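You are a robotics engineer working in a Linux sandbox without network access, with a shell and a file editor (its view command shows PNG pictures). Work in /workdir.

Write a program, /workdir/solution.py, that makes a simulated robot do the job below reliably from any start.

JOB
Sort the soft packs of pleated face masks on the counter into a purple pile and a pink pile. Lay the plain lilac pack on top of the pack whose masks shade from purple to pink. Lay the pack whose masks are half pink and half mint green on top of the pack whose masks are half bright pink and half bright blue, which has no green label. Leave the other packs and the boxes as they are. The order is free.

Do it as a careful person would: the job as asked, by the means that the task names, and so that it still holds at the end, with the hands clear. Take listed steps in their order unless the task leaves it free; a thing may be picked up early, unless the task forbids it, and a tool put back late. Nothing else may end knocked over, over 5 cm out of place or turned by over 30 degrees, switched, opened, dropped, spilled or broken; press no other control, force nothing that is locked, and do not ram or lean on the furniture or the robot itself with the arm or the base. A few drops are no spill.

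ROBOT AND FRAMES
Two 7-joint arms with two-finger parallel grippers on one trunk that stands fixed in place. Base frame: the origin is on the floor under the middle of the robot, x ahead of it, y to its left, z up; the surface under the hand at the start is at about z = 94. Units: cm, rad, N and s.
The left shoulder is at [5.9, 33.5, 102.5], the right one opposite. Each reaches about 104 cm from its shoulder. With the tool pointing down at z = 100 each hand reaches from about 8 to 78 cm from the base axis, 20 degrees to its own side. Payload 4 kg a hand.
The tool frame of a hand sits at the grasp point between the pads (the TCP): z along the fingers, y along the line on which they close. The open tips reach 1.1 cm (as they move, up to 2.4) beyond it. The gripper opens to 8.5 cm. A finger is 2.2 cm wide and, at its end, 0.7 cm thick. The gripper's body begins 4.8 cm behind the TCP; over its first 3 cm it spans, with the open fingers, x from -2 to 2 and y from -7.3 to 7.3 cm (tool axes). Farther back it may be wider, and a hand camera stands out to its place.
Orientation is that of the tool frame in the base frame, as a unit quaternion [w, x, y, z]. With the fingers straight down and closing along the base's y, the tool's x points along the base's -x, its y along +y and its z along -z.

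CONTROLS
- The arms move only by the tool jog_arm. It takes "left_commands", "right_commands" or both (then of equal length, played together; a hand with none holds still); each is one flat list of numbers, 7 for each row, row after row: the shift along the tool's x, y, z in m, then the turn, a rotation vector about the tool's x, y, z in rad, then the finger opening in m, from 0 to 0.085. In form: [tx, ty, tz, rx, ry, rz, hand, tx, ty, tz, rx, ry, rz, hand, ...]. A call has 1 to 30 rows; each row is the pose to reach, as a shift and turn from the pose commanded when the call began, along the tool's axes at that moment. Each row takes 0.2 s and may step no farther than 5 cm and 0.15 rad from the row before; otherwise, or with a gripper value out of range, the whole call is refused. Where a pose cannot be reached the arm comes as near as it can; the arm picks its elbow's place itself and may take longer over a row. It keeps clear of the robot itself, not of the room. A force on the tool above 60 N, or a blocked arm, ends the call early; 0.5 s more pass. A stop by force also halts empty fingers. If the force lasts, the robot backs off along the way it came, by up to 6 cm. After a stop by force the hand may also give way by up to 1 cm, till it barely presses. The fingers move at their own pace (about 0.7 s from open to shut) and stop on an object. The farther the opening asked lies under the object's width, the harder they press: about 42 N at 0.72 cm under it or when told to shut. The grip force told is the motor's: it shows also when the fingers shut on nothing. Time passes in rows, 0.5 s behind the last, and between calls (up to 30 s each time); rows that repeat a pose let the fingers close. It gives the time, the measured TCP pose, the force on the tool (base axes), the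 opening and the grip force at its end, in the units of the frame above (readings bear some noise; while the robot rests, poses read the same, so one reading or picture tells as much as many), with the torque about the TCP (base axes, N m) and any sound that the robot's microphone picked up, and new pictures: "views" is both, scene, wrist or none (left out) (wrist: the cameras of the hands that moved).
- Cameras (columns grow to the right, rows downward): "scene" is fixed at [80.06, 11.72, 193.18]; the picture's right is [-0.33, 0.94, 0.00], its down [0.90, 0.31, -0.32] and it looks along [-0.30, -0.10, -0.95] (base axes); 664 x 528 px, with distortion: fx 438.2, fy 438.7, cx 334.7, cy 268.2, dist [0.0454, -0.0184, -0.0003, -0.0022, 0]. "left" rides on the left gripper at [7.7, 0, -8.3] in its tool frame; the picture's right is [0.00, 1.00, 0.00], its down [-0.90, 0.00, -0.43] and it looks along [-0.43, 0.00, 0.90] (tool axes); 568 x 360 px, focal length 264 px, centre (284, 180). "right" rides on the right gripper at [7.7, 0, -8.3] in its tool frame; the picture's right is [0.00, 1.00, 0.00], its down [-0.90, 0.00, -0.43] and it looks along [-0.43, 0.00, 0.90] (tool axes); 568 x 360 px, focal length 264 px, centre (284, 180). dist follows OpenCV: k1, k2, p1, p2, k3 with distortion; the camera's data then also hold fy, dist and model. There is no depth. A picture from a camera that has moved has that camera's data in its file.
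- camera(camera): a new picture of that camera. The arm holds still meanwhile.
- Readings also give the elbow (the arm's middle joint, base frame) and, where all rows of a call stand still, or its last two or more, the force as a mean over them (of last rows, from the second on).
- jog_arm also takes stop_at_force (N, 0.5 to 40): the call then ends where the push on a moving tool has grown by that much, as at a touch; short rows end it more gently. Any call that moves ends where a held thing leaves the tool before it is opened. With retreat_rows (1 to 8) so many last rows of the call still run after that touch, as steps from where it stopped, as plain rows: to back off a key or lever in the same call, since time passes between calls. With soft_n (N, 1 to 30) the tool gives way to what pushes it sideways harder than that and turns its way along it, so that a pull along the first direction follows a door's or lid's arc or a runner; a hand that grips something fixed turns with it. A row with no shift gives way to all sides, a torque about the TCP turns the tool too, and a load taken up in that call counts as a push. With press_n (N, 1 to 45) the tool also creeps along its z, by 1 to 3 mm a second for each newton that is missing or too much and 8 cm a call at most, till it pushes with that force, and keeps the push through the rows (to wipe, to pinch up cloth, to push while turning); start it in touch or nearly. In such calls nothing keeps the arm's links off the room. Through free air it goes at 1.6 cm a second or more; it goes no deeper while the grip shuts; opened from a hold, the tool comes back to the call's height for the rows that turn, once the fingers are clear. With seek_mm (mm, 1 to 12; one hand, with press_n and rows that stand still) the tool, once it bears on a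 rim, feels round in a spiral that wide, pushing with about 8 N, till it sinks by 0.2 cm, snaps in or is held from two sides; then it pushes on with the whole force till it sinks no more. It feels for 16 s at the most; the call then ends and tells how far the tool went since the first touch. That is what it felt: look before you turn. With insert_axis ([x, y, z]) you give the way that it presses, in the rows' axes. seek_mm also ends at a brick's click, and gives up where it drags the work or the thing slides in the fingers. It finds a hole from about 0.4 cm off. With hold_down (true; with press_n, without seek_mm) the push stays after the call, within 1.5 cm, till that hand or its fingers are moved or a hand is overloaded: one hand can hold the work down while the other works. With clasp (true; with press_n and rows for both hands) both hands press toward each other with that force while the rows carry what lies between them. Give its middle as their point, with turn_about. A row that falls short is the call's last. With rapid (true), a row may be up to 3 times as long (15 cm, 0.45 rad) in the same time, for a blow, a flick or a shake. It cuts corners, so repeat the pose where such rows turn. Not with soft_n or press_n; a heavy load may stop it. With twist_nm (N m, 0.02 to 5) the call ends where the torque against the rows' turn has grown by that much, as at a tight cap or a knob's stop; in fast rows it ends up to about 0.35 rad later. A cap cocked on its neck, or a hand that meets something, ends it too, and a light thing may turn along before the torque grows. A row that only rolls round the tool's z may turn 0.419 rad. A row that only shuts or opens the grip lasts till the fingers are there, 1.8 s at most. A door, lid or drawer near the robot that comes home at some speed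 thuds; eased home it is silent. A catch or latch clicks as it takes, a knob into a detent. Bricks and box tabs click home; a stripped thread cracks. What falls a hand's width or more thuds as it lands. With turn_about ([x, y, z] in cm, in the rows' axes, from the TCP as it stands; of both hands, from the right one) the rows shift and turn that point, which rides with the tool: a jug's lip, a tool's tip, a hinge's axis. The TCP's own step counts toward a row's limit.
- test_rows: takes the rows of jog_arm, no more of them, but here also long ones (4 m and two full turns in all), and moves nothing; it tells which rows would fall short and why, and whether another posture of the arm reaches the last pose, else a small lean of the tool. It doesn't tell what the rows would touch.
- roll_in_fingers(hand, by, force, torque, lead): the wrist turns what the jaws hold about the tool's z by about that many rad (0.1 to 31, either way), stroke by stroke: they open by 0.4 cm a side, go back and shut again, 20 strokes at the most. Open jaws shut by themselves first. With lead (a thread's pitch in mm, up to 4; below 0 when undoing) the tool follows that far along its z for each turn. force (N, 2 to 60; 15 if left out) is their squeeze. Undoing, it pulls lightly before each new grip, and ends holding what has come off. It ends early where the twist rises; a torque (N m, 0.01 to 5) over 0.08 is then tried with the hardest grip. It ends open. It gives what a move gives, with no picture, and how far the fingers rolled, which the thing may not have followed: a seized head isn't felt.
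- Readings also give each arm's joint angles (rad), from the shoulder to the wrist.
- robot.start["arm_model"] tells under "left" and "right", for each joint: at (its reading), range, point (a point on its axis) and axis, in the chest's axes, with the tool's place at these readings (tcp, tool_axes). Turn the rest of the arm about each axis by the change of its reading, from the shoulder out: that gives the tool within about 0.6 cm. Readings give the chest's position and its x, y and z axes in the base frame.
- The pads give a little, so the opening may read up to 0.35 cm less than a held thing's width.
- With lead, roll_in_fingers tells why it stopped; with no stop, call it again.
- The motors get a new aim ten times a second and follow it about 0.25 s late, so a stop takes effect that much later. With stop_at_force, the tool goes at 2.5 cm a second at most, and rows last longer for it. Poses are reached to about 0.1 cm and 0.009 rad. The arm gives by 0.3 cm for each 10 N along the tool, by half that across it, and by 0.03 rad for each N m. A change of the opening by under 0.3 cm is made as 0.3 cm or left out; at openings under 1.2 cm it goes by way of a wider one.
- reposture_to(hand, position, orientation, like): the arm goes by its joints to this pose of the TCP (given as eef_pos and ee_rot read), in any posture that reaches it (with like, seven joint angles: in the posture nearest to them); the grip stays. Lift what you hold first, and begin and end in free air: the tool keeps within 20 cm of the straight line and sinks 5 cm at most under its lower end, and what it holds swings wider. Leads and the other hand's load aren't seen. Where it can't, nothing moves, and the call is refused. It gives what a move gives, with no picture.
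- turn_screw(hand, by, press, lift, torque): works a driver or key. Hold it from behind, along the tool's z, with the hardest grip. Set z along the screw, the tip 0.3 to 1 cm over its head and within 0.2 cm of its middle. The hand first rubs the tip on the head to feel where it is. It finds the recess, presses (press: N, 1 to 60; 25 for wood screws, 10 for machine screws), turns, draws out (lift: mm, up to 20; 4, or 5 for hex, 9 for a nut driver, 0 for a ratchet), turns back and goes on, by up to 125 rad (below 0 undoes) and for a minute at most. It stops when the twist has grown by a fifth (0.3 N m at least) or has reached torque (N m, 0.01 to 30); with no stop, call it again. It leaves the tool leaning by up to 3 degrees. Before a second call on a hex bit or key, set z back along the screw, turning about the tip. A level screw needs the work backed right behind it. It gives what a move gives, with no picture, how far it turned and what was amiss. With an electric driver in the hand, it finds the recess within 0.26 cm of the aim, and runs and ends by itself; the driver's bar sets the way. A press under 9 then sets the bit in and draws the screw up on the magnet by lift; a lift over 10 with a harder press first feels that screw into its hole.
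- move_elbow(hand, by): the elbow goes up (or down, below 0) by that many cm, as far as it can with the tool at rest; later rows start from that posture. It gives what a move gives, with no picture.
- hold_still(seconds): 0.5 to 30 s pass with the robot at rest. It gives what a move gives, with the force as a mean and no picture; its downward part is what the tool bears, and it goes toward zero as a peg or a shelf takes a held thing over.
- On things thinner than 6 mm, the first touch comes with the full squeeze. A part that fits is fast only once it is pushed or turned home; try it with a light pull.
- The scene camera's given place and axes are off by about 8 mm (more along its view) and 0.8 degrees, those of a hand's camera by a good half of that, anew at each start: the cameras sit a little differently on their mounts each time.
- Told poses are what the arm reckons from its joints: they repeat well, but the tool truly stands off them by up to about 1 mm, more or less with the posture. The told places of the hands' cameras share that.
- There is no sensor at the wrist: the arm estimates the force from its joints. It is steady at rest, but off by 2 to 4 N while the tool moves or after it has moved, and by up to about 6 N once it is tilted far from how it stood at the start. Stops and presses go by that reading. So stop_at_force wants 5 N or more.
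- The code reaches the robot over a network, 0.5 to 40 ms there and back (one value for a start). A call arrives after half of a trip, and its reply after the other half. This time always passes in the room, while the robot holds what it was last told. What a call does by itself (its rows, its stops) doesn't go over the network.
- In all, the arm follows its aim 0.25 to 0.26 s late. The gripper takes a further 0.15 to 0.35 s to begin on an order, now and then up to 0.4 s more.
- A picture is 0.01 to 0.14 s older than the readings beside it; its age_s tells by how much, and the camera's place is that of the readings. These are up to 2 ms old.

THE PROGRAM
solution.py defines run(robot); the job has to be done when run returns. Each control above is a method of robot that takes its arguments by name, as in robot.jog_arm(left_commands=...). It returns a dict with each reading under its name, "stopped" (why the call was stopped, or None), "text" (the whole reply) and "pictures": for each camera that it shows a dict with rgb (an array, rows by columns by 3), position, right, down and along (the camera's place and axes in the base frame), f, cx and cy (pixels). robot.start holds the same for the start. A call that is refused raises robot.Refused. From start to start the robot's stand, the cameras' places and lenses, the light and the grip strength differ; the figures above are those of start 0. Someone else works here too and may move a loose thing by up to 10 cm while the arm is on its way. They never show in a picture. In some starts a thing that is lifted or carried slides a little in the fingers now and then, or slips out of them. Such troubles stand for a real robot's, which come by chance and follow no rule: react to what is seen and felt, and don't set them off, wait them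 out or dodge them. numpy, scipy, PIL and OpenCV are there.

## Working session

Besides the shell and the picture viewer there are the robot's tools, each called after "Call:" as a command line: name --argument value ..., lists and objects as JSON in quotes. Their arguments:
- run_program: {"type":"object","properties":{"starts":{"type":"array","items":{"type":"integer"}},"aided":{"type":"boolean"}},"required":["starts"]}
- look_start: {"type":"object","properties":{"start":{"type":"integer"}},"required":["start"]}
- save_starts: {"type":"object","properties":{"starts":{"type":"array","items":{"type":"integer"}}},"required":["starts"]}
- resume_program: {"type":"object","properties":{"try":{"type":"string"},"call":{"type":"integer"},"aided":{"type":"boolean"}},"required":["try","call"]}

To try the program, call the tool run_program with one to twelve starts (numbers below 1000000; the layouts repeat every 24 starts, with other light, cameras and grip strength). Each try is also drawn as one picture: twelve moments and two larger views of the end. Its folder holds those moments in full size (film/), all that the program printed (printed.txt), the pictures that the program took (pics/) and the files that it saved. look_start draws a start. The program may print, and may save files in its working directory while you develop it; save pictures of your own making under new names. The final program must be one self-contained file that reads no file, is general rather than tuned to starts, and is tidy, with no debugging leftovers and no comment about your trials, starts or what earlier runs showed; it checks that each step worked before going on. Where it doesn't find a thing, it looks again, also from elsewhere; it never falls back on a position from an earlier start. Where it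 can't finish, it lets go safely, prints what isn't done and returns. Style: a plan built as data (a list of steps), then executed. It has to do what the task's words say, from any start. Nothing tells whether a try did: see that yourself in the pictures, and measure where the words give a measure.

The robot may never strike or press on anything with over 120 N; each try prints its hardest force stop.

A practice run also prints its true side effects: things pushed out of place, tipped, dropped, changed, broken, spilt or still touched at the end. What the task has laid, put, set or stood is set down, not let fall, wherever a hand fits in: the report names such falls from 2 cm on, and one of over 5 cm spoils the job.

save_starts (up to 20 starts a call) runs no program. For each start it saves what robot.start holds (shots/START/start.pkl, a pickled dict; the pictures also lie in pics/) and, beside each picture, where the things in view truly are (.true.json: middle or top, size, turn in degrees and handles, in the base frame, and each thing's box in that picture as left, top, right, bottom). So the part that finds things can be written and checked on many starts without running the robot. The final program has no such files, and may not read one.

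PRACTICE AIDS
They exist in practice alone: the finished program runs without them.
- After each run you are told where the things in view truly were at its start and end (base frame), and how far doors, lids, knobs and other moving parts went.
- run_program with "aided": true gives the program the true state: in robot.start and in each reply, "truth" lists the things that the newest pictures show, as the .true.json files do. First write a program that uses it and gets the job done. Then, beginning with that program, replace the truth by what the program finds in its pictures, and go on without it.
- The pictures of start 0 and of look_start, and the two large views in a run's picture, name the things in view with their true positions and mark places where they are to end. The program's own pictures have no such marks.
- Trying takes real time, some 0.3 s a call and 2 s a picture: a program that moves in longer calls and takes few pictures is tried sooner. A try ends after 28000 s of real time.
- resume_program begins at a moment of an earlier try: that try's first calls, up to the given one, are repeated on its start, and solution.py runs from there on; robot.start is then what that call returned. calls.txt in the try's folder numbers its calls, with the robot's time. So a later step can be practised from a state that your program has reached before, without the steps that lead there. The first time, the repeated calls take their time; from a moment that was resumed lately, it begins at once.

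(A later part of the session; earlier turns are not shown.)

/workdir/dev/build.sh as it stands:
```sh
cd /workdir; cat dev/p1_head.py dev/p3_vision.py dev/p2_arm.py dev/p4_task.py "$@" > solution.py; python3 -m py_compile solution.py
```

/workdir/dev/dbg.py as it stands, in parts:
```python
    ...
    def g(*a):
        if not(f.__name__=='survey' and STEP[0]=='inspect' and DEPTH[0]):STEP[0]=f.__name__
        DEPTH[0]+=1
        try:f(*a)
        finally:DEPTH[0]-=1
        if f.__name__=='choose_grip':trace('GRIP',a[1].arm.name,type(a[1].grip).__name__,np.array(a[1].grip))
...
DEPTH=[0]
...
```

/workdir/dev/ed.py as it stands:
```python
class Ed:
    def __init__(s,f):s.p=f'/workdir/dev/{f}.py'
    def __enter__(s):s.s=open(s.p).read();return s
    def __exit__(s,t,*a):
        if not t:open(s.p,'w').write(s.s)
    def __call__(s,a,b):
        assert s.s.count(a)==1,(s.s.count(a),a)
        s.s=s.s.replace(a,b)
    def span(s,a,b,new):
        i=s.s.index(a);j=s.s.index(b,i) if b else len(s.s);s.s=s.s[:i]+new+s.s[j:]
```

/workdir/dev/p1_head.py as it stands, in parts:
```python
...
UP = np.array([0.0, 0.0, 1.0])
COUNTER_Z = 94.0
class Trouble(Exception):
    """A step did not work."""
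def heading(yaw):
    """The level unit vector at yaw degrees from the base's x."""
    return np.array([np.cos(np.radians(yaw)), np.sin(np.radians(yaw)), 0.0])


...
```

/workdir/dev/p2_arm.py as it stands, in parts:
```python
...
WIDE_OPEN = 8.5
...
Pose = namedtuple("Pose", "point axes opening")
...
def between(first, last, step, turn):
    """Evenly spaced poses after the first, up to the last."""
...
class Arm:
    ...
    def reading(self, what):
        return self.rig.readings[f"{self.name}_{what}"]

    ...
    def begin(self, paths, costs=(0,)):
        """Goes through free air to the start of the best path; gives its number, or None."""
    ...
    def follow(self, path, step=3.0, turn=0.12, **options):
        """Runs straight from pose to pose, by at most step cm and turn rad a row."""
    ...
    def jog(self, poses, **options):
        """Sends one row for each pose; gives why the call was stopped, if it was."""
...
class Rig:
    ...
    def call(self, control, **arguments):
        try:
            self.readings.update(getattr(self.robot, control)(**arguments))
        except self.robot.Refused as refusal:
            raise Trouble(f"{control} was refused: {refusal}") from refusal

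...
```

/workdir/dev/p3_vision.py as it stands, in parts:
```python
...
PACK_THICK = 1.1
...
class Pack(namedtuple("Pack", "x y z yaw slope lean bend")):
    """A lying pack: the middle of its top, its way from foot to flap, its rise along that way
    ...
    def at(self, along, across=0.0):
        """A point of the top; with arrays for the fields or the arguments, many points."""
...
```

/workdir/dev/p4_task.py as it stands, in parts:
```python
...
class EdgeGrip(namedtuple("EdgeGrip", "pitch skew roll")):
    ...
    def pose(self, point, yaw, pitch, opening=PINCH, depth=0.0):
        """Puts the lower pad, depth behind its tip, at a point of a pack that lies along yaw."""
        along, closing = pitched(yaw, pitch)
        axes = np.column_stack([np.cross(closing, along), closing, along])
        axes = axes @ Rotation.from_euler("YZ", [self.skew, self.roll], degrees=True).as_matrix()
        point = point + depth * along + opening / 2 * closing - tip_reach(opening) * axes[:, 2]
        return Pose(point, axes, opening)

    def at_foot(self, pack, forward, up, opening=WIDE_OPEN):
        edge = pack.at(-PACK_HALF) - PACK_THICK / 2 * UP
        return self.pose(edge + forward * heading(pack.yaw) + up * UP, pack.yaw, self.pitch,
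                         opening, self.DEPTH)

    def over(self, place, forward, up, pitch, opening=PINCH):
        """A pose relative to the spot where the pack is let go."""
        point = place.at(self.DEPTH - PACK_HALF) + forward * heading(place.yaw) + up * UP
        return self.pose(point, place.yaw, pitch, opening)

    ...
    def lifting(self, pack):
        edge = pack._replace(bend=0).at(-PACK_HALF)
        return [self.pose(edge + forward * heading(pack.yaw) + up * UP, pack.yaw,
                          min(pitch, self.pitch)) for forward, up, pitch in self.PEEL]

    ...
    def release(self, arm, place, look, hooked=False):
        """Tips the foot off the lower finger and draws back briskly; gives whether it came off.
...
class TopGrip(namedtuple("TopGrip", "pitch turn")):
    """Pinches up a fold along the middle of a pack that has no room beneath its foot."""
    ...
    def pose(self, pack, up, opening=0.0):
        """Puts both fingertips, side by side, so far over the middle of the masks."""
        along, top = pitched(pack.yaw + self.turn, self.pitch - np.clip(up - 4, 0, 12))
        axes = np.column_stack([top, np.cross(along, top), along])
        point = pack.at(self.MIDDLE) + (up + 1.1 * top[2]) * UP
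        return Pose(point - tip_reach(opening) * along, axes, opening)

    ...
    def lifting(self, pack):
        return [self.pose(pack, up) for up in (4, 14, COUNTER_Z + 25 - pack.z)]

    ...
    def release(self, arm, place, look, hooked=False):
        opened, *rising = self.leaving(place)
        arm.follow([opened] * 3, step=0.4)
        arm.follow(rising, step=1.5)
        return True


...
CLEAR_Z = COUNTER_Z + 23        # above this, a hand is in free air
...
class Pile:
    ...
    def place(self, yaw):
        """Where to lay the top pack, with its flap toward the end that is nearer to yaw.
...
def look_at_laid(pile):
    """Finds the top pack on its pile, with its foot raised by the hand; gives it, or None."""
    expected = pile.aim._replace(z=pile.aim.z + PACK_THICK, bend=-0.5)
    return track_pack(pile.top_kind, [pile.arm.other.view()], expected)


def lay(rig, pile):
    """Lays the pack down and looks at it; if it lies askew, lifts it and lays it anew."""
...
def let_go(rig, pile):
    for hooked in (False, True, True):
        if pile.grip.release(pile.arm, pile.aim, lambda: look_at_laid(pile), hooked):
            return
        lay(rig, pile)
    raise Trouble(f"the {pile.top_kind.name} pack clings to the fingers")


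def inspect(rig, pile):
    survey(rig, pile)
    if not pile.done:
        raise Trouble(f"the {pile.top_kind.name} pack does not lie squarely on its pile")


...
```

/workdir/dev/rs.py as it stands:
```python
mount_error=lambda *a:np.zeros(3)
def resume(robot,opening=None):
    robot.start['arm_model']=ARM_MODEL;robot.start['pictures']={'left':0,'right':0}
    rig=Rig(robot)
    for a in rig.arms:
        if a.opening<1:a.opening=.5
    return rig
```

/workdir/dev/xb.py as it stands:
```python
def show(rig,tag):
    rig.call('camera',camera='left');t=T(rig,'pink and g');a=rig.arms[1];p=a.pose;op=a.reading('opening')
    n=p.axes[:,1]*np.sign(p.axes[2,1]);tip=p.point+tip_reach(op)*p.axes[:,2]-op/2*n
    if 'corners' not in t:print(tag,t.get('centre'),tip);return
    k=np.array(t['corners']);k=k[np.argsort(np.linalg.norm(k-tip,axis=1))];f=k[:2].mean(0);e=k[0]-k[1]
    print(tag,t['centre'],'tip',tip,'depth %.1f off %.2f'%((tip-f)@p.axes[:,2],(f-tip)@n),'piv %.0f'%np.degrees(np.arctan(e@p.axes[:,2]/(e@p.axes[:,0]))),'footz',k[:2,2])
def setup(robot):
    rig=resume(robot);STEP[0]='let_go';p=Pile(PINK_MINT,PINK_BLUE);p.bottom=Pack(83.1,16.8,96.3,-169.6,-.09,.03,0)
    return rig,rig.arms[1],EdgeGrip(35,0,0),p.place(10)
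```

Call:
resume_program --try "041_start58" --call 52 --aided true

```text
start 58: the program ran to its end; ended at 120 s after 10 calls; force stops 0; side effects: none; picture: runs/049_start58/film.png
truly, at the start (base frame, cm): lilac mask pack middle [45.0, 17.0, 101.3], turned -90.0 degrees; purple and pink mask pack middle [76.6, -9.8, 96.2], turned 23.0 degrees; pink and green mask pack middle [45.1, -11.0, 100.5], turned -90.0 degrees; pink and blue mask pack middle [83.2, 16.3, 96.0], turned 101.0 degrees; pink sweets box middle [43.5, -11.0, 96.7], turned 0.0 degrees; soap box middle [43.5, 17.0, 99.1], turned -90.0 degrees; berry chew bar middle [45.5, -11.0, 95.2], turned 0.0 degrees; berry chew bar middle [48.0, -11.0, 95.2], turned 1.0 degrees; soap box middle [43.5, 17.0, 95.7], turned -90.0 degrees; soap box middle [50.5, 17.0, 99.1], turned -90.0 degrees; soap box middle [50.5, 17.0, 95.7], turned -90.0 degrees; kitchen scale tare button middle [50.9, 37.5, 95.9], slid to -0.0 (shut 0.0, open 0.2); kitchen scale middle [59.5, 43.0, 94.9], turned -90.0 degrees
truly, at the end (base frame, cm): lilac mask pack middle [75.3, -9.6, 97.8]; purple and pink mask pack middle [76.4, -9.9, 96.1], turned 23.0 degrees; pink and green mask pack middle [82.8, 14.9, 97.0]; pink and blue mask pack middle [83.0, 16.6, 96.0], turned 101.0 degrees; green-label mask pack middle [79.3, 27.9, 95.2], turned 95.0 degrees; green-label mask pack middle [76.9, -2.1, 95.4], turned 6.0 degrees; soap box middle [50.5, 17.0, 99.1], turned -90.0 degrees; soap box middle [50.5, 17.0, 95.7], turned -90.0 degrees; white mask pack middle [92.1, 18.7, 95.8], turned -170.0 degrees; white mask pack middle [90.7, 1.5, 95.3], turned -167.0 degrees; soap box middle [43.5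, 17.0, 99.1], turned -90.0 degrees; soap box middle [43.5, 17.0, 95.7], turned -90.0 degrees; kitchen scale tare button middle [50.9, 37.5, 95.9], slid to -0.0 (shut 0.0, open 0.2); kitchen scale middle [59.5, 43.0, 94.9], turned -90.0 degrees; kids mask pack middle [88.2, -11.4, 96.5], turned 128.0 degrees; berry chew bar middle [48.0, -11.0, 95.2], turned 1.0 degrees
truly, parts that move: kitchen scale tare button slides from 0 (shut) to 2 (open) mm: -0 at the start, -0 to -0 on the way, -0 at the end
2.6 [82.9, 14.9, 97.1] tip [70.8 14.2 96.9] depth 0.7 off 0.06 piv 7 footz [97.8 97.2]
wait [82.9, 14.9, 97.1] tip [70.8 14.1 96.9] depth 0.7 off 0.07 piv 6 footz [97.7 97.2]
3.2 [82.4, 14.7, 97.1] tip [70.2 14.1 96.9] depth 0.4 off 0.10 piv 7 footz [97.6 97. ]
low [82.8, 14.9, 97.0] tip [70.2 14.1 96.1] depth 0.3 off 0.31 piv 8 footz [96.9 96.2]
[-0.6, -0.9, 0.9]
4.5 [82.8, 14.9, 97.0] tip [69.  13.7 96.2] depth -0.4 off 1.28 piv 8 footz [97.  96.3]
```

```bash
cd /workdir/dev && cat > xc.py <<'E'
def tr(rig,tag):
    rig.call('camera',camera='right');print(tag,rig.arms[0].pose.point,rig.arms[0].reading('wrist_force'),*[(t['name'][:11],t['centre']) for t in rig.readings['truth'] if t['name'].startswith(('pink and','lil','purp','green-l'))])
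def run(robot):
    rig=resume(robot);a=rig.arms[0];top=Pack(77.5,16.1,96.7,8,.1,-.07,0);place=Pack(83.1,16.8,96.3,10.4,.09,0,0);g=TopGrip(60,-15)
    path=[g.pose(top,u,3) for u in(18,4,1.2,-2.5)]+[g.pose(place,u,3) for u in(0,18)]
    print(a.begin([path]));a.follow(path[1:3],step=2);a.jog(between(path[2],path[3],.2,.1),stop_at_force=5);tr(rig,'touch')
    end=g.pose(place,0,3);end=end._replace(point=np.append(end.point[:2],a.pose.point[2]+.5))
    a.jog(between(a.pose,end,.3,.03),press_n=4,insert_axis=(-UP@end.axes).tolist());tr(rig,'slid')
    a.follow(path[-1:],step=1.5);tr(rig,'up')
E
cd .. && sh dev/build.sh dev/dbg.py dev/am.py dev/rs.py dev/xb.py dev/xc.py
```

```text
(no output)
```

Call:
resume_program --try "041_start54" --call 80 --aided true

```text
start 54: the program ran to its end; ended at 191 s after 8 calls; force stops 0; side effects: none; picture: runs/050_start54/film.png
truly, at the start (base frame, cm): lilac mask pack middle [45.0, 17.0, 101.3], turned -90.0 degrees; purple and pink mask pack middle [76.6, -9.8, 96.2], turned 23.0 degrees; pink and green mask pack middle [45.1, -11.0, 100.5], turned -90.0 degrees; pink and blue mask pack middle [83.2, 16.3, 96.0], turned 101.0 degrees; soap box middle [43.5, 17.0, 99.1], turned -90.0 degrees; soap box middle [43.5, 17.0, 95.7], turned -90.0 degrees; pink sweets box middle [43.5, -11.0, 96.7], turned 0.0 degrees; soap box middle [50.5, 17.0, 99.1], turned -90.0 degrees; berry chew bar middle [43.0, -11.0, 95.2], turned -1.0 degrees; berry chew bar middle [45.5, -11.0, 95.2], turned 0.0 degrees; soap box middle [50.5, 17.0, 95.7], turned -90.0 degrees; berry chew bar middle [48.0, -11.0, 95.2], turned 1.0 degrees; kitchen scale tare button middle [50.9, 37.5, 95.9], slid to -0.0 (shut 0.0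, open 0.2); kitchen scale middle [59.5, 43.0, 94.9], turned -90.0 degrees
truly, at the end (base frame, cm): lilac mask pack middle [77.2, -10.7, 97.1]; purple and pink mask pack middle [76.0, -10.1, 95.7], turned 22.0 degrees; pink and green mask pack middle [82.2, 16.3, 95.9]; pink and blue mask pack middle [87.5, 16.6, 95.9]; green-label mask pack middle [79.2, 28.4, 95.2], turned 96.0 degrees; white mask pack middle [92.1, 18.8, 95.8], turned -170.0 degrees; white mask pack middle [91.7, 1.1, 95.4], turned -171.0 degrees; green-label mask pack middle [77.6, -2.4, 94.8], turned 3.0 degrees; soap box middle [50.5, 17.0, 99.1], turned -90.0 degrees; soap box middle [50.5, 17.0, 95.7], turned -90.0 degrees; kids mask pack middle [88.2, -12.1, 96.6], turned 125.0 degrees; kitchen scale middle [59.5, 43.0, 94.9], turned -90.0 degrees; soap box middle [43.5, 17.0, 99.1], turned -90.0 degrees; kitchen scale tare button middle [50.9, 37.5, 95.9], slid to -0.0 (shut 0.0, open 0.2); soap box middle [43.5, 17.0, 95.7], turned -90.0 degrees; pink sweets box middle [43.5, -11.0, 96.7], turned 0.0 degrees
truly, parts that move: kitchen scale tare button slides from 0 (shut) to 2 (open) mm: -0 at the start, -0 to -0 on the way, -0 at the end
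0
touch [74.3 15.9 96.9] [-0.2, 0.1, 3.0] ('lilac mask ', [77.1, -10.4, 97.2]) ('purple and ', [75.9, -9.9, 95.8]) ('pink and gr', [77.3, 15.6, 95.5]) ('pink and bl', [82.8, 16.7, 95.3]) ('green-label', [79.2, 28.2, 95.2]) ('green-label', [76.8, -2.1, 94.8])
slid [79.8 16.6 96.9] [-2.1, 0.6, 3.5] ('lilac mask ', [77.2, -10.7, 97.2]) ('purple and ', [76.1, -10.1, 95.8]) ('pink and gr', [82.4, 16.2, 95.9]) ('pink and bl', [87.5, 16.6, 95.9]) ('green-label', [79.2, 28.2, 95.2]) ('green-label', [77.7, -2.4, 94.8])
up [ 79.4  16.5 116.4] [0.2, -0.2, 0.1] ('lilac mask ', [77.2, -10.7, 97.1]) ('purple and ', [76.0, -10.1, 95.7]) ('pink and gr', [82.2, 16.3, 95.9]) ('pink and bl', [87.5, 16.6, 95.9]) ('green-label', [79.2, 28.4, 95.2]) ('green-label', [77.6, -2.4, 94.8])
```

```bash
cd /workdir/dev && python3 - <<'E'
from ed import Ed
with Ed('p4_task') as R:
    R.span("    LEAVE = [","\n    @classmethod",'''    LEAVE = [(-0.3, 1.4, 38, 3), (-1.3, 1.1, 54, 5), (-2.7, 0.1, 54, 5), (-5, 0.4, 54, 5),
             (-7, 18, 45, 5)]
    UNHOOK = [(1, 1.7, 36, 3), (1.6, 4.8, 21, 4), (-6, 4.5, 24, 4), (-7, 18, 35, 4)]
''')
    R.span("    def release(self, arm, place, look, hooked=False):\n        \"\"\"Tips","class TopGrip",'''    def release(self, arm, place, dragged, hooked=False):
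        """Opens and draws the lower finger out from under the foot; gives whether it came free.

        The finger tips and sinks till the foot rests on the pile. A foot that still follows has
        hooked behind the pad, and is pinched and lifted again. Held higher on a flat finger, it
        rises off the pad, and the finger can be whisked away.
        """
        rows = self.UNHOOK if hooked else self.LEAVE
        opened, tipped, *sunk, out, above = [self.over(place, *row) for row in rows]
        arm.follow([opened] * 4 + [tipped], step=1.5, turn=0.07)
        if hooked:
            arm.follow([out, out], step=10.0, turn=0.3, rapid=True)
        else:
            if arm.jog(between(tipped, *sunk, 0.2, 0.1), stop_at_force=5):
                out = raised(out, arm.pose.point[2] + 0.8 - out.point[2])
            arm.follow([raised(arm.pose, out.point[2] - 0.3 - arm.pose.point[2]), out], step=0.4)
        back = rows[-2][0]
        if dragged() < -0.75 * back:
            arm.follow([above], step=1.5)
            return True
        arm.follow([self.over(place, back, rows[-2][1] + 1, rows[-2][2])] * 4, step=0.3)
        lies = Pack(*(place.at(back) + PACK_THICK * UP), *place[3:])
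        arm.follow(self.lifting(lies)[1:], step=1.5)
        return False


''')
    R("def release(self, arm, place, look, hooked=False):","def release(self, arm, place, dragged, hooked=False):")
    R.span("def let_go(","def inspect(",'''def let_go(rig, pile):
    def dragged():
        lies = look_at_laid(pile)
        return (pile.top.at(0) - lies.at(0)) @ heading(pile.aim.yaw) if lies else 0.0

    hooked = False
    for _ in range(3):
        if pile.grip.release(pile.arm, pile.aim, dragged, hooked):
            return
        hooked = True
        lay(rig, pile)
    raise Trouble(f"the {pile.top_kind.name} pack clings to the fingers")


''')
    R('''    hooked = False
    for _ in range(3):
''','''    for hooked in (False, True, True):
''')
    R("        hooked = True\n","")
    R("pile.aim, lambda: None)","pile.aim, lambda: 0.0)")
    R("        raised = pack._replace(bend=min(pack.bend, 0))\n        shut = self.at_foot(raised,","        level = pack._replace(bend=min(pack.bend, 0))\n        shut = self.at_foot(level,")
    R("self.at_foot(raised, -0.2, 0)","self.at_foot(level, -0.2, 0)")
    R('''        raised = Pose(point + max(0, CLEAR_Z - point[2]) * UP, axes, WIDE_OPEN)
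        arm.jog(between(arm.pose, raised, 3.0, 0.1))''','''        clear = raised(Pose(point, axes, WIDE_OPEN), max(0, CLEAR_Z - point[2]))
        arm.jog(between(arm.pose, clear, 3.0, 0.1))''')
    R("arm.follow([arm.pose._replace(point=arm.pose.point + rise * UP)], step=1.2)","arm.follow([raised(arm.pose, rise)], step=1.2)")
    R("low = now._replace(point=np.append(now.point[:2], COUNTER_Z + 3))","low = raised(now, COUNTER_Z + 3 - now.point[2])")
with Ed('p2_arm') as R:
    R("def between(first",'''def raised(pose, rise):
    return pose._replace(point=pose.point + rise * UP)


def between(first''')
with Ed('dbg') as R:
    R("        DEPTH[0]+=1\n        try:f(*a)\n        finally:DEPTH[0]-=1","        DEPTH[0]+=1\n        try:f(*a)\n        finally:\n            DEPTH[0]-=1\n            if f.__name__=='lay' and DEPTH[0]:STEP[0]='let_go'")
with Ed('ly') as R:
    R("l[h+'_eef_pos'][2]<106","L[i+1]['cam']")
    R("(i==len(L)-1 or L[i+1]['step']!='let_go' or L[i+1]['cam']):o+=['| END',e]","(i==len(L)-1 or L[i+1]['step']!='let_go'):o+=['| END',e]\n        if l['step']=='let_go' and l['stopped']:o+=['TOUCH']")
E
cd .. && sh dev/build.sh dev/dbg.py
```

```text
(no output)
```

Call:
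run_program --starts '[54,58,61,62,63,64,65,66]' --aided true

```text
start 54: the program ran to its end; ended at 122 s after 60 calls; force stops 0; side effects: none; picture: runs/051_start54/film.png
truly, at the start (base frame, cm): lilac mask pack middle [45.0, 17.0, 101.3], turned -90.0 degrees; purple and pink mask pack middle [76.6, -9.8, 96.2], turned 23.0 degrees; pink and green mask pack middle [45.1, -11.0, 100.5], turned -90.0 degrees; pink and blue mask pack middle [83.2, 16.3, 96.0], turned 101.0 degrees; soap box middle [43.5, 17.0, 99.1], turned -90.0 degrees; soap box middle [43.5, 17.0, 95.7], turned -90.0 degrees; pink sweets box middle [43.5, -11.0, 96.7], turned 0.0 degrees; soap box middle [50.5, 17.0, 99.1], turned -90.0 degrees; berry chew bar middle [43.0, -11.0, 95.2], turned -1.0 degrees; berry chew bar middle [45.5, -11.0, 95.2], turned 0.0 degrees; soap box middle [50.5, 17.0, 95.7], turned -90.0 degrees; berry chew bar middle [48.0, -11.0, 95.2], turned 1.0 degrees; kitchen scale tare button middle [50.9, 37.5, 95.9], slid to -0.0 (shut 0.0, open 0.2); kitchen scale middle [59.5, 43.0, 94.9], turned -90.0 degrees
truly, at the end (base frame, cm): lilac mask pack middle [78.8, -9.7, 96.9]; purple and pink mask pack middle [75.4, -9.7, 95.8]; pink and green mask pack middle [83.8, 14.4, 97.1]; pink and blue mask pack middle [83.2, 16.5, 96.0], turned 99.0 degrees; kitchen scale tare button middle [50.9, 37.5, 95.9], slid to -0.0 (shut 0.0, open 0.2); kitchen scale middle [59.5, 43.0, 94.9], turned -90.0 degrees; soap box middle [43.5, 17.0, 99.1], turned -90.0 degrees; soap box middle [50.5, 17.0, 99.1], turned -90.0 degrees; soap box middle [43.5, 17.0, 95.7], turned -90.0 degrees; soap box middle [50.5, 17.0, 95.7], turned -90.0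 degrees; pink sweets box middle [43.5, -11.0, 96.7], turned 0.0 degrees
truly, parts that move: kitchen scale tare button slides from 0 (shut) to 2 (open) mm: -0 at the start, -0 to -0 on the way, -0 at the end
Done: the lilac pack on the purple and pink pack.
Done: the pink and green pack on the pink and blue pack.

start 58: the program ran to its end; ended at 133 s after 65 calls; force stops 0; side effects: none; picture: runs/051_start58/film.png
truly, at the start (base frame, cm): lilac mask pack middle [45.0, 17.0, 101.3], turned -90.0 degrees; purple and pink mask pack middle [76.6, -9.8, 96.2], turned 23.0 degrees; pink and green mask pack middle [45.1, -11.0, 100.5], turned -90.0 degrees; pink and blue mask pack middle [83.2, 16.3, 96.0], turned 101.0 degrees; pink sweets box middle [43.5, -11.0, 96.7], turned 0.0 degrees; soap box middle [43.5, 17.0, 99.1], turned -90.0 degrees; berry chew bar middle [45.5, -11.0, 95.2], turned 0.0 degrees; berry chew bar middle [48.0, -11.0, 95.2], turned 1.0 degrees; soap box middle [43.5, 17.0, 95.7], turned -90.0 degrees; soap box middle [50.5, 17.0, 99.1], turned -90.0 degrees; soap box middle [50.5, 17.0, 95.7], turned -90.0 degrees; kitchen scale tare button middle [50.9, 37.5, 95.9], slid to -0.0 (shut 0.0, open 0.2); kitchen scale middle [59.5, 43.0, 94.9], turned -90.0 degrees
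truly, at the end (base frame, cm): lilac mask pack middle [77.2, -9.9, 97.7]; purple and pink mask pack middle [76.3, -10.0, 96.1], turned 24.0 degrees; pink and green mask pack middle [83.2, 16.3, 97.0]; pink and blue mask pack middle [83.1, 16.6, 95.9], turned 99.0 degrees; kitchen scale tare button middle [50.9, 37.5, 95.9], slid to -0.0 (shut 0.0, open 0.2); kitchen scale middle [59.5, 43.0, 94.9], turned -90.0 degrees; soap box middle [43.5, 17.0, 99.1], turned -90.0 degrees; soap box middle [50.5, 17.0, 99.1], turned -90.0 degrees; soap box middle [43.5, 17.0, 95.7], turned -90.0 degrees; soap box middle [50.5, 17.0, 95.7], turned -90.0 degrees; pink sweets box middle [43.5, -11.0, 96.7], turned 0.0 degrees
truly, parts that move: kitchen scale tare button slides from 0 (shut) to 2 (open) mm: -0 at the start, -0 to -0 on the way, -0 at the end
Done: the lilac pack on the purple and pink pack.
Done: the pink and green pack on the pink and blue pack.

start 61: the program ran to its end; ended at 170 s after 78 calls; force stops 0; side effects: none; picture: runs/051_start61/film.png
truly, at the start (base frame, cm): lilac mask pack middle [35.0, 17.0, 101.3], turned -90.0 degrees; purple and pink mask pack middle [66.6, -9.8, 96.2], turned 23.0 degrees; pink and green mask pack middle [35.1, -11.0, 100.5], turned -90.0 degrees; pink and blue mask pack middle [73.2, 16.3, 96.0], turned 101.0 degrees; berry chew bar middle [38.0, -11.0, 95.2], turned 1.0 degrees; berry chew bar middle [35.5, -11.0, 95.2], turned 0.0 degrees; pink sweets box middle [33.5, -11.0, 96.7], turned 0.0 degrees; berry chew bar middle [33.0, -11.0, 95.2], turned -1.0 degrees; soap box middle [40.5, 17.0, 99.1], turned -90.0 degrees; soap box middle [40.5, 17.0, 95.7], turned -90.0 degrees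; kitchen scale tare button middle [40.9, 37.5, 95.9], slid to -0.0 (shut 0.0, open 0.2); green-label mask pack middle [67.0, -2.1, 95.5], turned 6.0 degrees; kitchen scale middle [49.5, 43.0, 94.9], turned -90.0 degrees; kids mask pack middle [78.2, -11.2, 96.4], turned 128.0 degrees; kids mask pack middle [73.7, -42.8, 94.6], turned 76.0 degrees; green-label mask pack middle [69.4, 27.8, 95.2], turned 95.0 degrees
truly, at the end (base frame, cm): lilac mask pack middle [67.2, -10.2, 97.6]; purple and pink mask pack middle [66.3, -10.0, 96.1], turned 23.0 degrees; pink and green mask pack middle [72.9, 15.8, 97.0]; pink and blue mask pack middle [72.5, 16.7, 95.9], turned 102.0 degrees; kitchen scale tare button middle [40.9, 37.5, 95.9], slid to -0.0 (shut 0.0, open 0.2); kitchen scale middle [49.5, 43.0, 94.9], turned -90.0 degrees; soap box middle [40.5, 17.0, 99.1], turned -90.0 degrees; soap box middle [33.5, 16.9, 99.1], turned -90.0 degrees; soap box middle [40.5, 17.0, 95.7], turned -90.0 degrees
truly, parts that move: kitchen scale tare button slides from 0 (shut) to 2 (open) mm: -0 at the start, -0 to -0 on the way, -0 at the end
take failed: the lilac pack is out of this grip's reach
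take failed: the lilac pack is out of this grip's reach
take failed: the lilac pack is out of this grip's reach
take failed: the lilac pack is out of this grip's reach
Done: the lilac pack on the purple and pink pack.
Done: the pink and green pack on the pink and blue pack.

start 62: the program ran to its end; ended at 148 s after 71 calls; force stops 0; side effects: none; picture: runs/051_start62/film.png
truly, at the start (base frame, cm): lilac mask pack middle [45.0, 17.0, 101.3], turned -90.0 degrees; purple and pink mask pack middle [76.6, -9.8, 96.2], turned 23.0 degrees; pink and green mask pack middle [45.1, -11.0, 100.5], turned -90.0 degrees; pink and blue mask pack middle [83.2, 16.3, 96.0], turned 101.0 degrees; soap box middle [43.5, 17.0, 99.1], turned -90.0 degrees; soap box middle [43.5, 17.0, 95.7], turned -90.0 degrees; soap box middle [50.5, 17.0, 99.1], turned -90.0 degrees; pink sweets box middle [43.5, -11.0, 96.7], turned 0.0 degrees; soap box middle [50.5, 17.0, 95.7], turned -90.0 degrees; berry chew bar middle [45.5, -11.0, 95.2], turned 0.0 degrees; berry chew bar middle [48.0, -11.0, 95.2], turned 1.0 degrees; kitchen scale tare button middle [50.9, 37.5, 95.9], slid to -0.0 (shut 0.0, open 0.2); kitchen scale middle [59.5, 43.0, 94.9], turned -90.0 degrees
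truly, at the end (base frame, cm): lilac mask pack middle [75.4, -8.0, 97.7]; purple and pink mask pack middle [76.2, -10.1, 96.1], turned 24.0 degrees; pink and green mask pack middle [81.9, 17.9, 96.8]; pink and blue mask pack middle [82.7, 16.8, 95.9], turned 102.0 degrees; kitchen scale tare button middle [50.9, 37.5, 95.9], slid to -0.0 (shut 0.0, open 0.2); kitchen scale middle [59.5, 43.0, 94.9], turned -90.0 degrees; soap box middle [43.5, 17.0, 99.1], turned -90.0 degrees; soap box middle [50.5, 17.0, 99.1], turned -90.0 degrees; soap box middle [43.5, 17.0, 95.7], turned -90.0 degrees; soap box middle [50.5, 17.0, 95.7], turned -90.0 degrees; pink sweets box middle [43.5, -11.0, 96.7], turned 0.0 degrees
truly, parts that move: kitchen scale tare button slides from 0 (shut) to 2 (open) mm: -0 at the start, -0 to -0 on the way, -0 at the end
Done: the lilac pack on the purple and pink pack.
Done: the pink and green pack on the pink and blue pack.

start 63: the program ran to its end; ended at 130 s after 60 calls; force stops 0; side effects: none; picture: runs/051_start63/film.png
truly, at the start (base frame, cm): lilac mask pack middle [40.0, 17.0, 101.3], turned -90.0 degrees; purple and pink mask pack middle [71.6, -9.8, 96.2], turned 23.0 degrees; pink and green mask pack middle [40.1, -11.0, 100.5], turned -90.0 degrees; pink and blue mask pack middle [78.2, 16.3, 96.0], turned 101.0 degrees; soap box middle [38.5, 17.0, 99.1], turned -90.0 degrees; soap box middle [45.5, 17.0, 99.1], turned -90.0 degrees; soap box middle [38.5, 17.0, 95.7], turned -90.0 degrees; pink sweets box middle [38.5, -11.0, 96.7], turned 0.0 degrees; berry chew bar middle [40.5, -11.0, 95.2], turned 0.0 degrees; soap box middle [45.5, 17.0, 95.7], turned -90.0 degrees; berry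 chew bar middle [43.0, -11.0, 95.2], turned 1.0 degrees; kitchen scale tare button middle [45.9, 37.5, 95.9], slid to -0.0 (shut 0.0, open 0.2); kitchen scale middle [54.5, 43.0, 94.9], turned -90.0 degrees
truly, at the end (base frame, cm): lilac mask pack middle [71.7, -8.9, 97.4]; purple and pink mask pack middle [71.3, -10.0, 96.1], turned 24.0 degrees; pink and green mask pack middle [77.8, 17.4, 96.9]; pink and blue mask pack middle [77.9, 16.6, 95.9], turned 101.0 degrees; kitchen scale tare button middle [45.9, 37.5, 95.9], slid to -0.0 (shut 0.0, open 0.2); kitchen scale middle [54.5, 43.0, 94.9], turned -90.0 degrees; soap box middle [45.5, 17.0, 99.1], turned -90.0 degrees; soap box middle [38.5, 17.0, 99.1], turned -90.0 degrees; soap box middle [45.5, 17.0, 95.7], turned -90.0 degrees; soap box middle [38.5, 17.0, 95.7], turned -90.0 degrees
truly, parts that move: kitchen scale tare button slides from 0 (shut) to 2 (open) mm: -0 at the start, -0 to -0 on the way, -0 at the end
Done: the lilac pack on the purple and pink pack.
Done: the pink and green pack on the pink and blue pack.

start 64: the program ran to its end; ended at 133 s after 68 calls; force stops 0; side effects: none; picture: runs/051_start64/film.png
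truly, at the start (base frame, cm): lilac mask pack middle [40.0, 22.0, 101.3], turned -90.0 degrees; purple and pink mask pack middle [71.6, -4.8, 96.2], turned 23.0 degrees; pink and green mask pack middle [40.1, -6.0, 100.5], turned -90.0 degrees; pink and blue mask pack middle [78.2, 21.3, 96.0], turned 101.0 degrees; soap box middle [45.5, 22.0, 99.1], turned -90.0 degrees; berry chew bar middle [43.0, -6.0, 95.2], turned 1.0 degrees; pink sweets box middle [38.5, -6.0, 96.7], turned 0.0 degrees; berry chew bar middle [40.5, -6.0, 95.2], turned 0.0 degrees; berry chew bar middle [38.0, -6.0, 95.2], turned -1.0 degrees; soap box middle [38.5, 22.0, 95.7], turned -90.0 degrees; soap box middle [45.5, 22.0, 95.7], turned -90.0 degrees; kitchen scale tare button middle [45.9, 42.5, 95.9], slid to -0.0 (shut 0.0, open 0.2); green-label mask pack middle [72.0, 2.9, 95.5], turned 6.0 degrees; kitchen scale middle [54.5, 48.0, 94.9], turned -90.0 degrees; green-label mask pack middle [74.4, 32.8, 95.2], turned 95.0 degrees; kids mask pack middle [83.2, -6.2, 96.4], turned 128.0 degrees
truly, at the end (base frame, cm): lilac mask pack middle [71.9, -4.9, 97.4]; purple and pink mask pack middle [71.3, -5.0, 96.1], turned 25.0 degrees; pink and green mask pack middle [78.0, 22.4, 96.9]; pink and blue mask pack middle [77.9, 21.6, 95.9], turned 101.0 degrees; kitchen scale tare button middle [45.9, 42.5, 95.9], slid to -0.0 (shut 0.0, open 0.2); kitchen scale middle [54.5, 48.0, 94.9], turned -90.0 degrees; soap box middle [45.5, 22.0, 99.1], turned -90.0 degrees; soap box middle [38.5, 22.0, 99.1], turned -90.0 degrees; soap box middle [45.5, 22.0, 95.7], turned -90.0 degrees; soap box middle [38.5, 22.0, 95.7], turned -90.0 degrees
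truly, parts that move: kitchen scale tare button slides from 0 (shut) to 2 (open) mm: -0 at the start, -0 to -0 on the way, -0 at the end
take failed: the lilac pack is out of this grip's reach
Done: the lilac pack on the purple and pink pack.
Done: the pink and green pack on the pink and blue pack.

start 65: the program ran to its end; ended at 155 s after 78 calls; force stops 0; side effects: none; picture: runs/051_start65/film.png
truly, at the start (base frame, cm): lilac mask pack middle [35.0, 17.0, 101.3], turned -90.0 degrees; purple and pink mask pack middle [66.6, -9.8, 96.2], turned 23.0 degrees; pink and green mask pack middle [35.1, -11.0, 100.5], turned -90.0 degrees; pink and blue mask pack middle [73.2, 16.3, 96.0], turned 101.0 degrees; soap box middle [33.5, 17.0, 99.1], turned -90.0 degrees; soap box middle [40.5, 17.0, 99.1], turned -90.0 degrees; soap box middle [33.5, 17.0, 95.7], turned -90.0 degrees; soap box middle [40.5, 17.0, 95.7], turned -90.0 degrees; pink sweets box middle [33.5, -11.0, 96.7], turned 0.0 degrees; berry chew bar middle [35.5, -11.0, 95.2], turned 0.0 degrees; berry chew bar middle [38.0, -11.0, 95.2], turned 1.0 degrees; berry chew bar middle [33.0, -11.0, 95.2], turned -1.0 degrees; kitchen scale tare button middle [40.9, 37.5, 95.9], slid to -0.0 (shut 0.0, open 0.2); green-label mask pack middle [67.0, -2.1, 95.5], turned 6.0 degrees; kitchen scale middle [49.5, 43.0, 94.9], turned -90.0 degrees
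truly, at the end (base frame, cm): lilac mask pack middle [68.1, -10.0, 96.9]; purple and pink mask pack middle [65.7, -9.7, 95.8]; pink and green mask pack middle [73.0, 15.2, 97.0]; pink and blue mask pack middle [73.1, 16.6, 95.9], turned 101.0 degrees; kitchen scale tare button middle [40.9, 37.5, 95.9], slid to -0.0 (shut 0.0, open 0.2); kitchen scale middle [49.5, 43.0, 94.9], turned -90.0 degrees; soap box middle [40.5, 17.0, 99.1], turned -90.0 degrees; soap box middle [33.5, 17.0, 99.1], turned -90.0 degrees; soap box middle [40.5, 17.0, 95.7], turned -90.0 degrees
truly, parts that move: kitchen scale tare button slides from 0 (shut) to 2 (open) mm: -0 at the start, -0 to -0 on the way, -0 at the end
take failed: the lilac pack is out of this grip's reach
take failed: the lilac pack is out of this grip's reach
take failed: the lilac pack is out of this grip's reach
Done: the lilac pack on the purple and pink pack.
Done: the pink and green pack on the pink and blue pack.

start 66: the program ran to its end; ended at 126 s after 65 calls; force stops 0; side effects: none; picture: runs/051_start66/film.png
truly, at the start (base frame, cm): lilac mask pack middle [45.0, 17.0, 101.3], turned -90.0 degrees; purple and pink mask pack middle [76.6, -9.8, 96.2], turned 23.0 degrees; pink and green mask pack middle [45.1, -11.0, 100.5], turned -90.0 degrees; pink and blue mask pack middle [83.2, 16.3, 96.0], turned 101.0 degrees; soap box middle [43.5, 17.0, 99.1], turned -90.0 degrees; soap box middle [50.5, 17.0, 99.1], turned -90.0 degrees; soap box middle [43.5, 17.0, 95.7], turned -90.0 degrees; pink sweets box middle [43.5, -11.0, 96.7], turned 0.0 degrees; soap box middle [50.5, 17.0, 95.7], turned -90.0 degrees; berry chew bar middle [45.5, -11.0, 95.2],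 turned 0.0 degrees; berry chew bar middle [48.0, -11.0, 95.2], turned 1.0 degrees; kitchen scale tare button middle [50.9, 37.5, 95.9], slid to -0.0 (shut 0.0, open 0.2); kitchen scale middle [59.5, 43.0, 94.9], turned -90.0 degrees; green-label mask pack middle [77.0, -2.1, 95.5], turned 6.0 degrees; green-label mask pack middle [79.4, 27.8, 95.2], turned 95.0 degrees
truly, at the end (base frame, cm): lilac mask pack middle [76.5, -9.6, 97.8]; purple and pink mask pack middle [76.3, -9.9, 96.1], turned 24.0 degrees; pink and green mask pack middle [82.7, 17.5, 96.8]; pink and blue mask pack middle [83.0, 16.7, 95.9], turned 100.0 degrees; kitchen scale tare button middle [50.9, 37.5, 95.9], slid to -0.0 (shut 0.0, open 0.2); kitchen scale middle [59.5, 43.0, 94.9], turned -90.0 degrees; soap box middle [43.5, 17.0, 99.1], turned -90.0 degrees; soap box middle [50.5, 17.0, 99.1], turned -90.0 degrees; soap box middle [43.5, 17.0, 95.7], turned -90.0 degrees; soap box middle [50.5, 17.0, 95.7], turned -90.0 degrees; pink sweets box middle [43.5, -11.0, 96.7], turned 0.0 degrees
truly, parts that move: kitchen scale tare button slides from 0 (shut) to 2 (open) mm: -0 at the start, -0 to -0 on the way, -0 at the end
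Done: the lilac pack on the purple and pink pack.
Done: the pink and green pack on the pink and blue pack.
```

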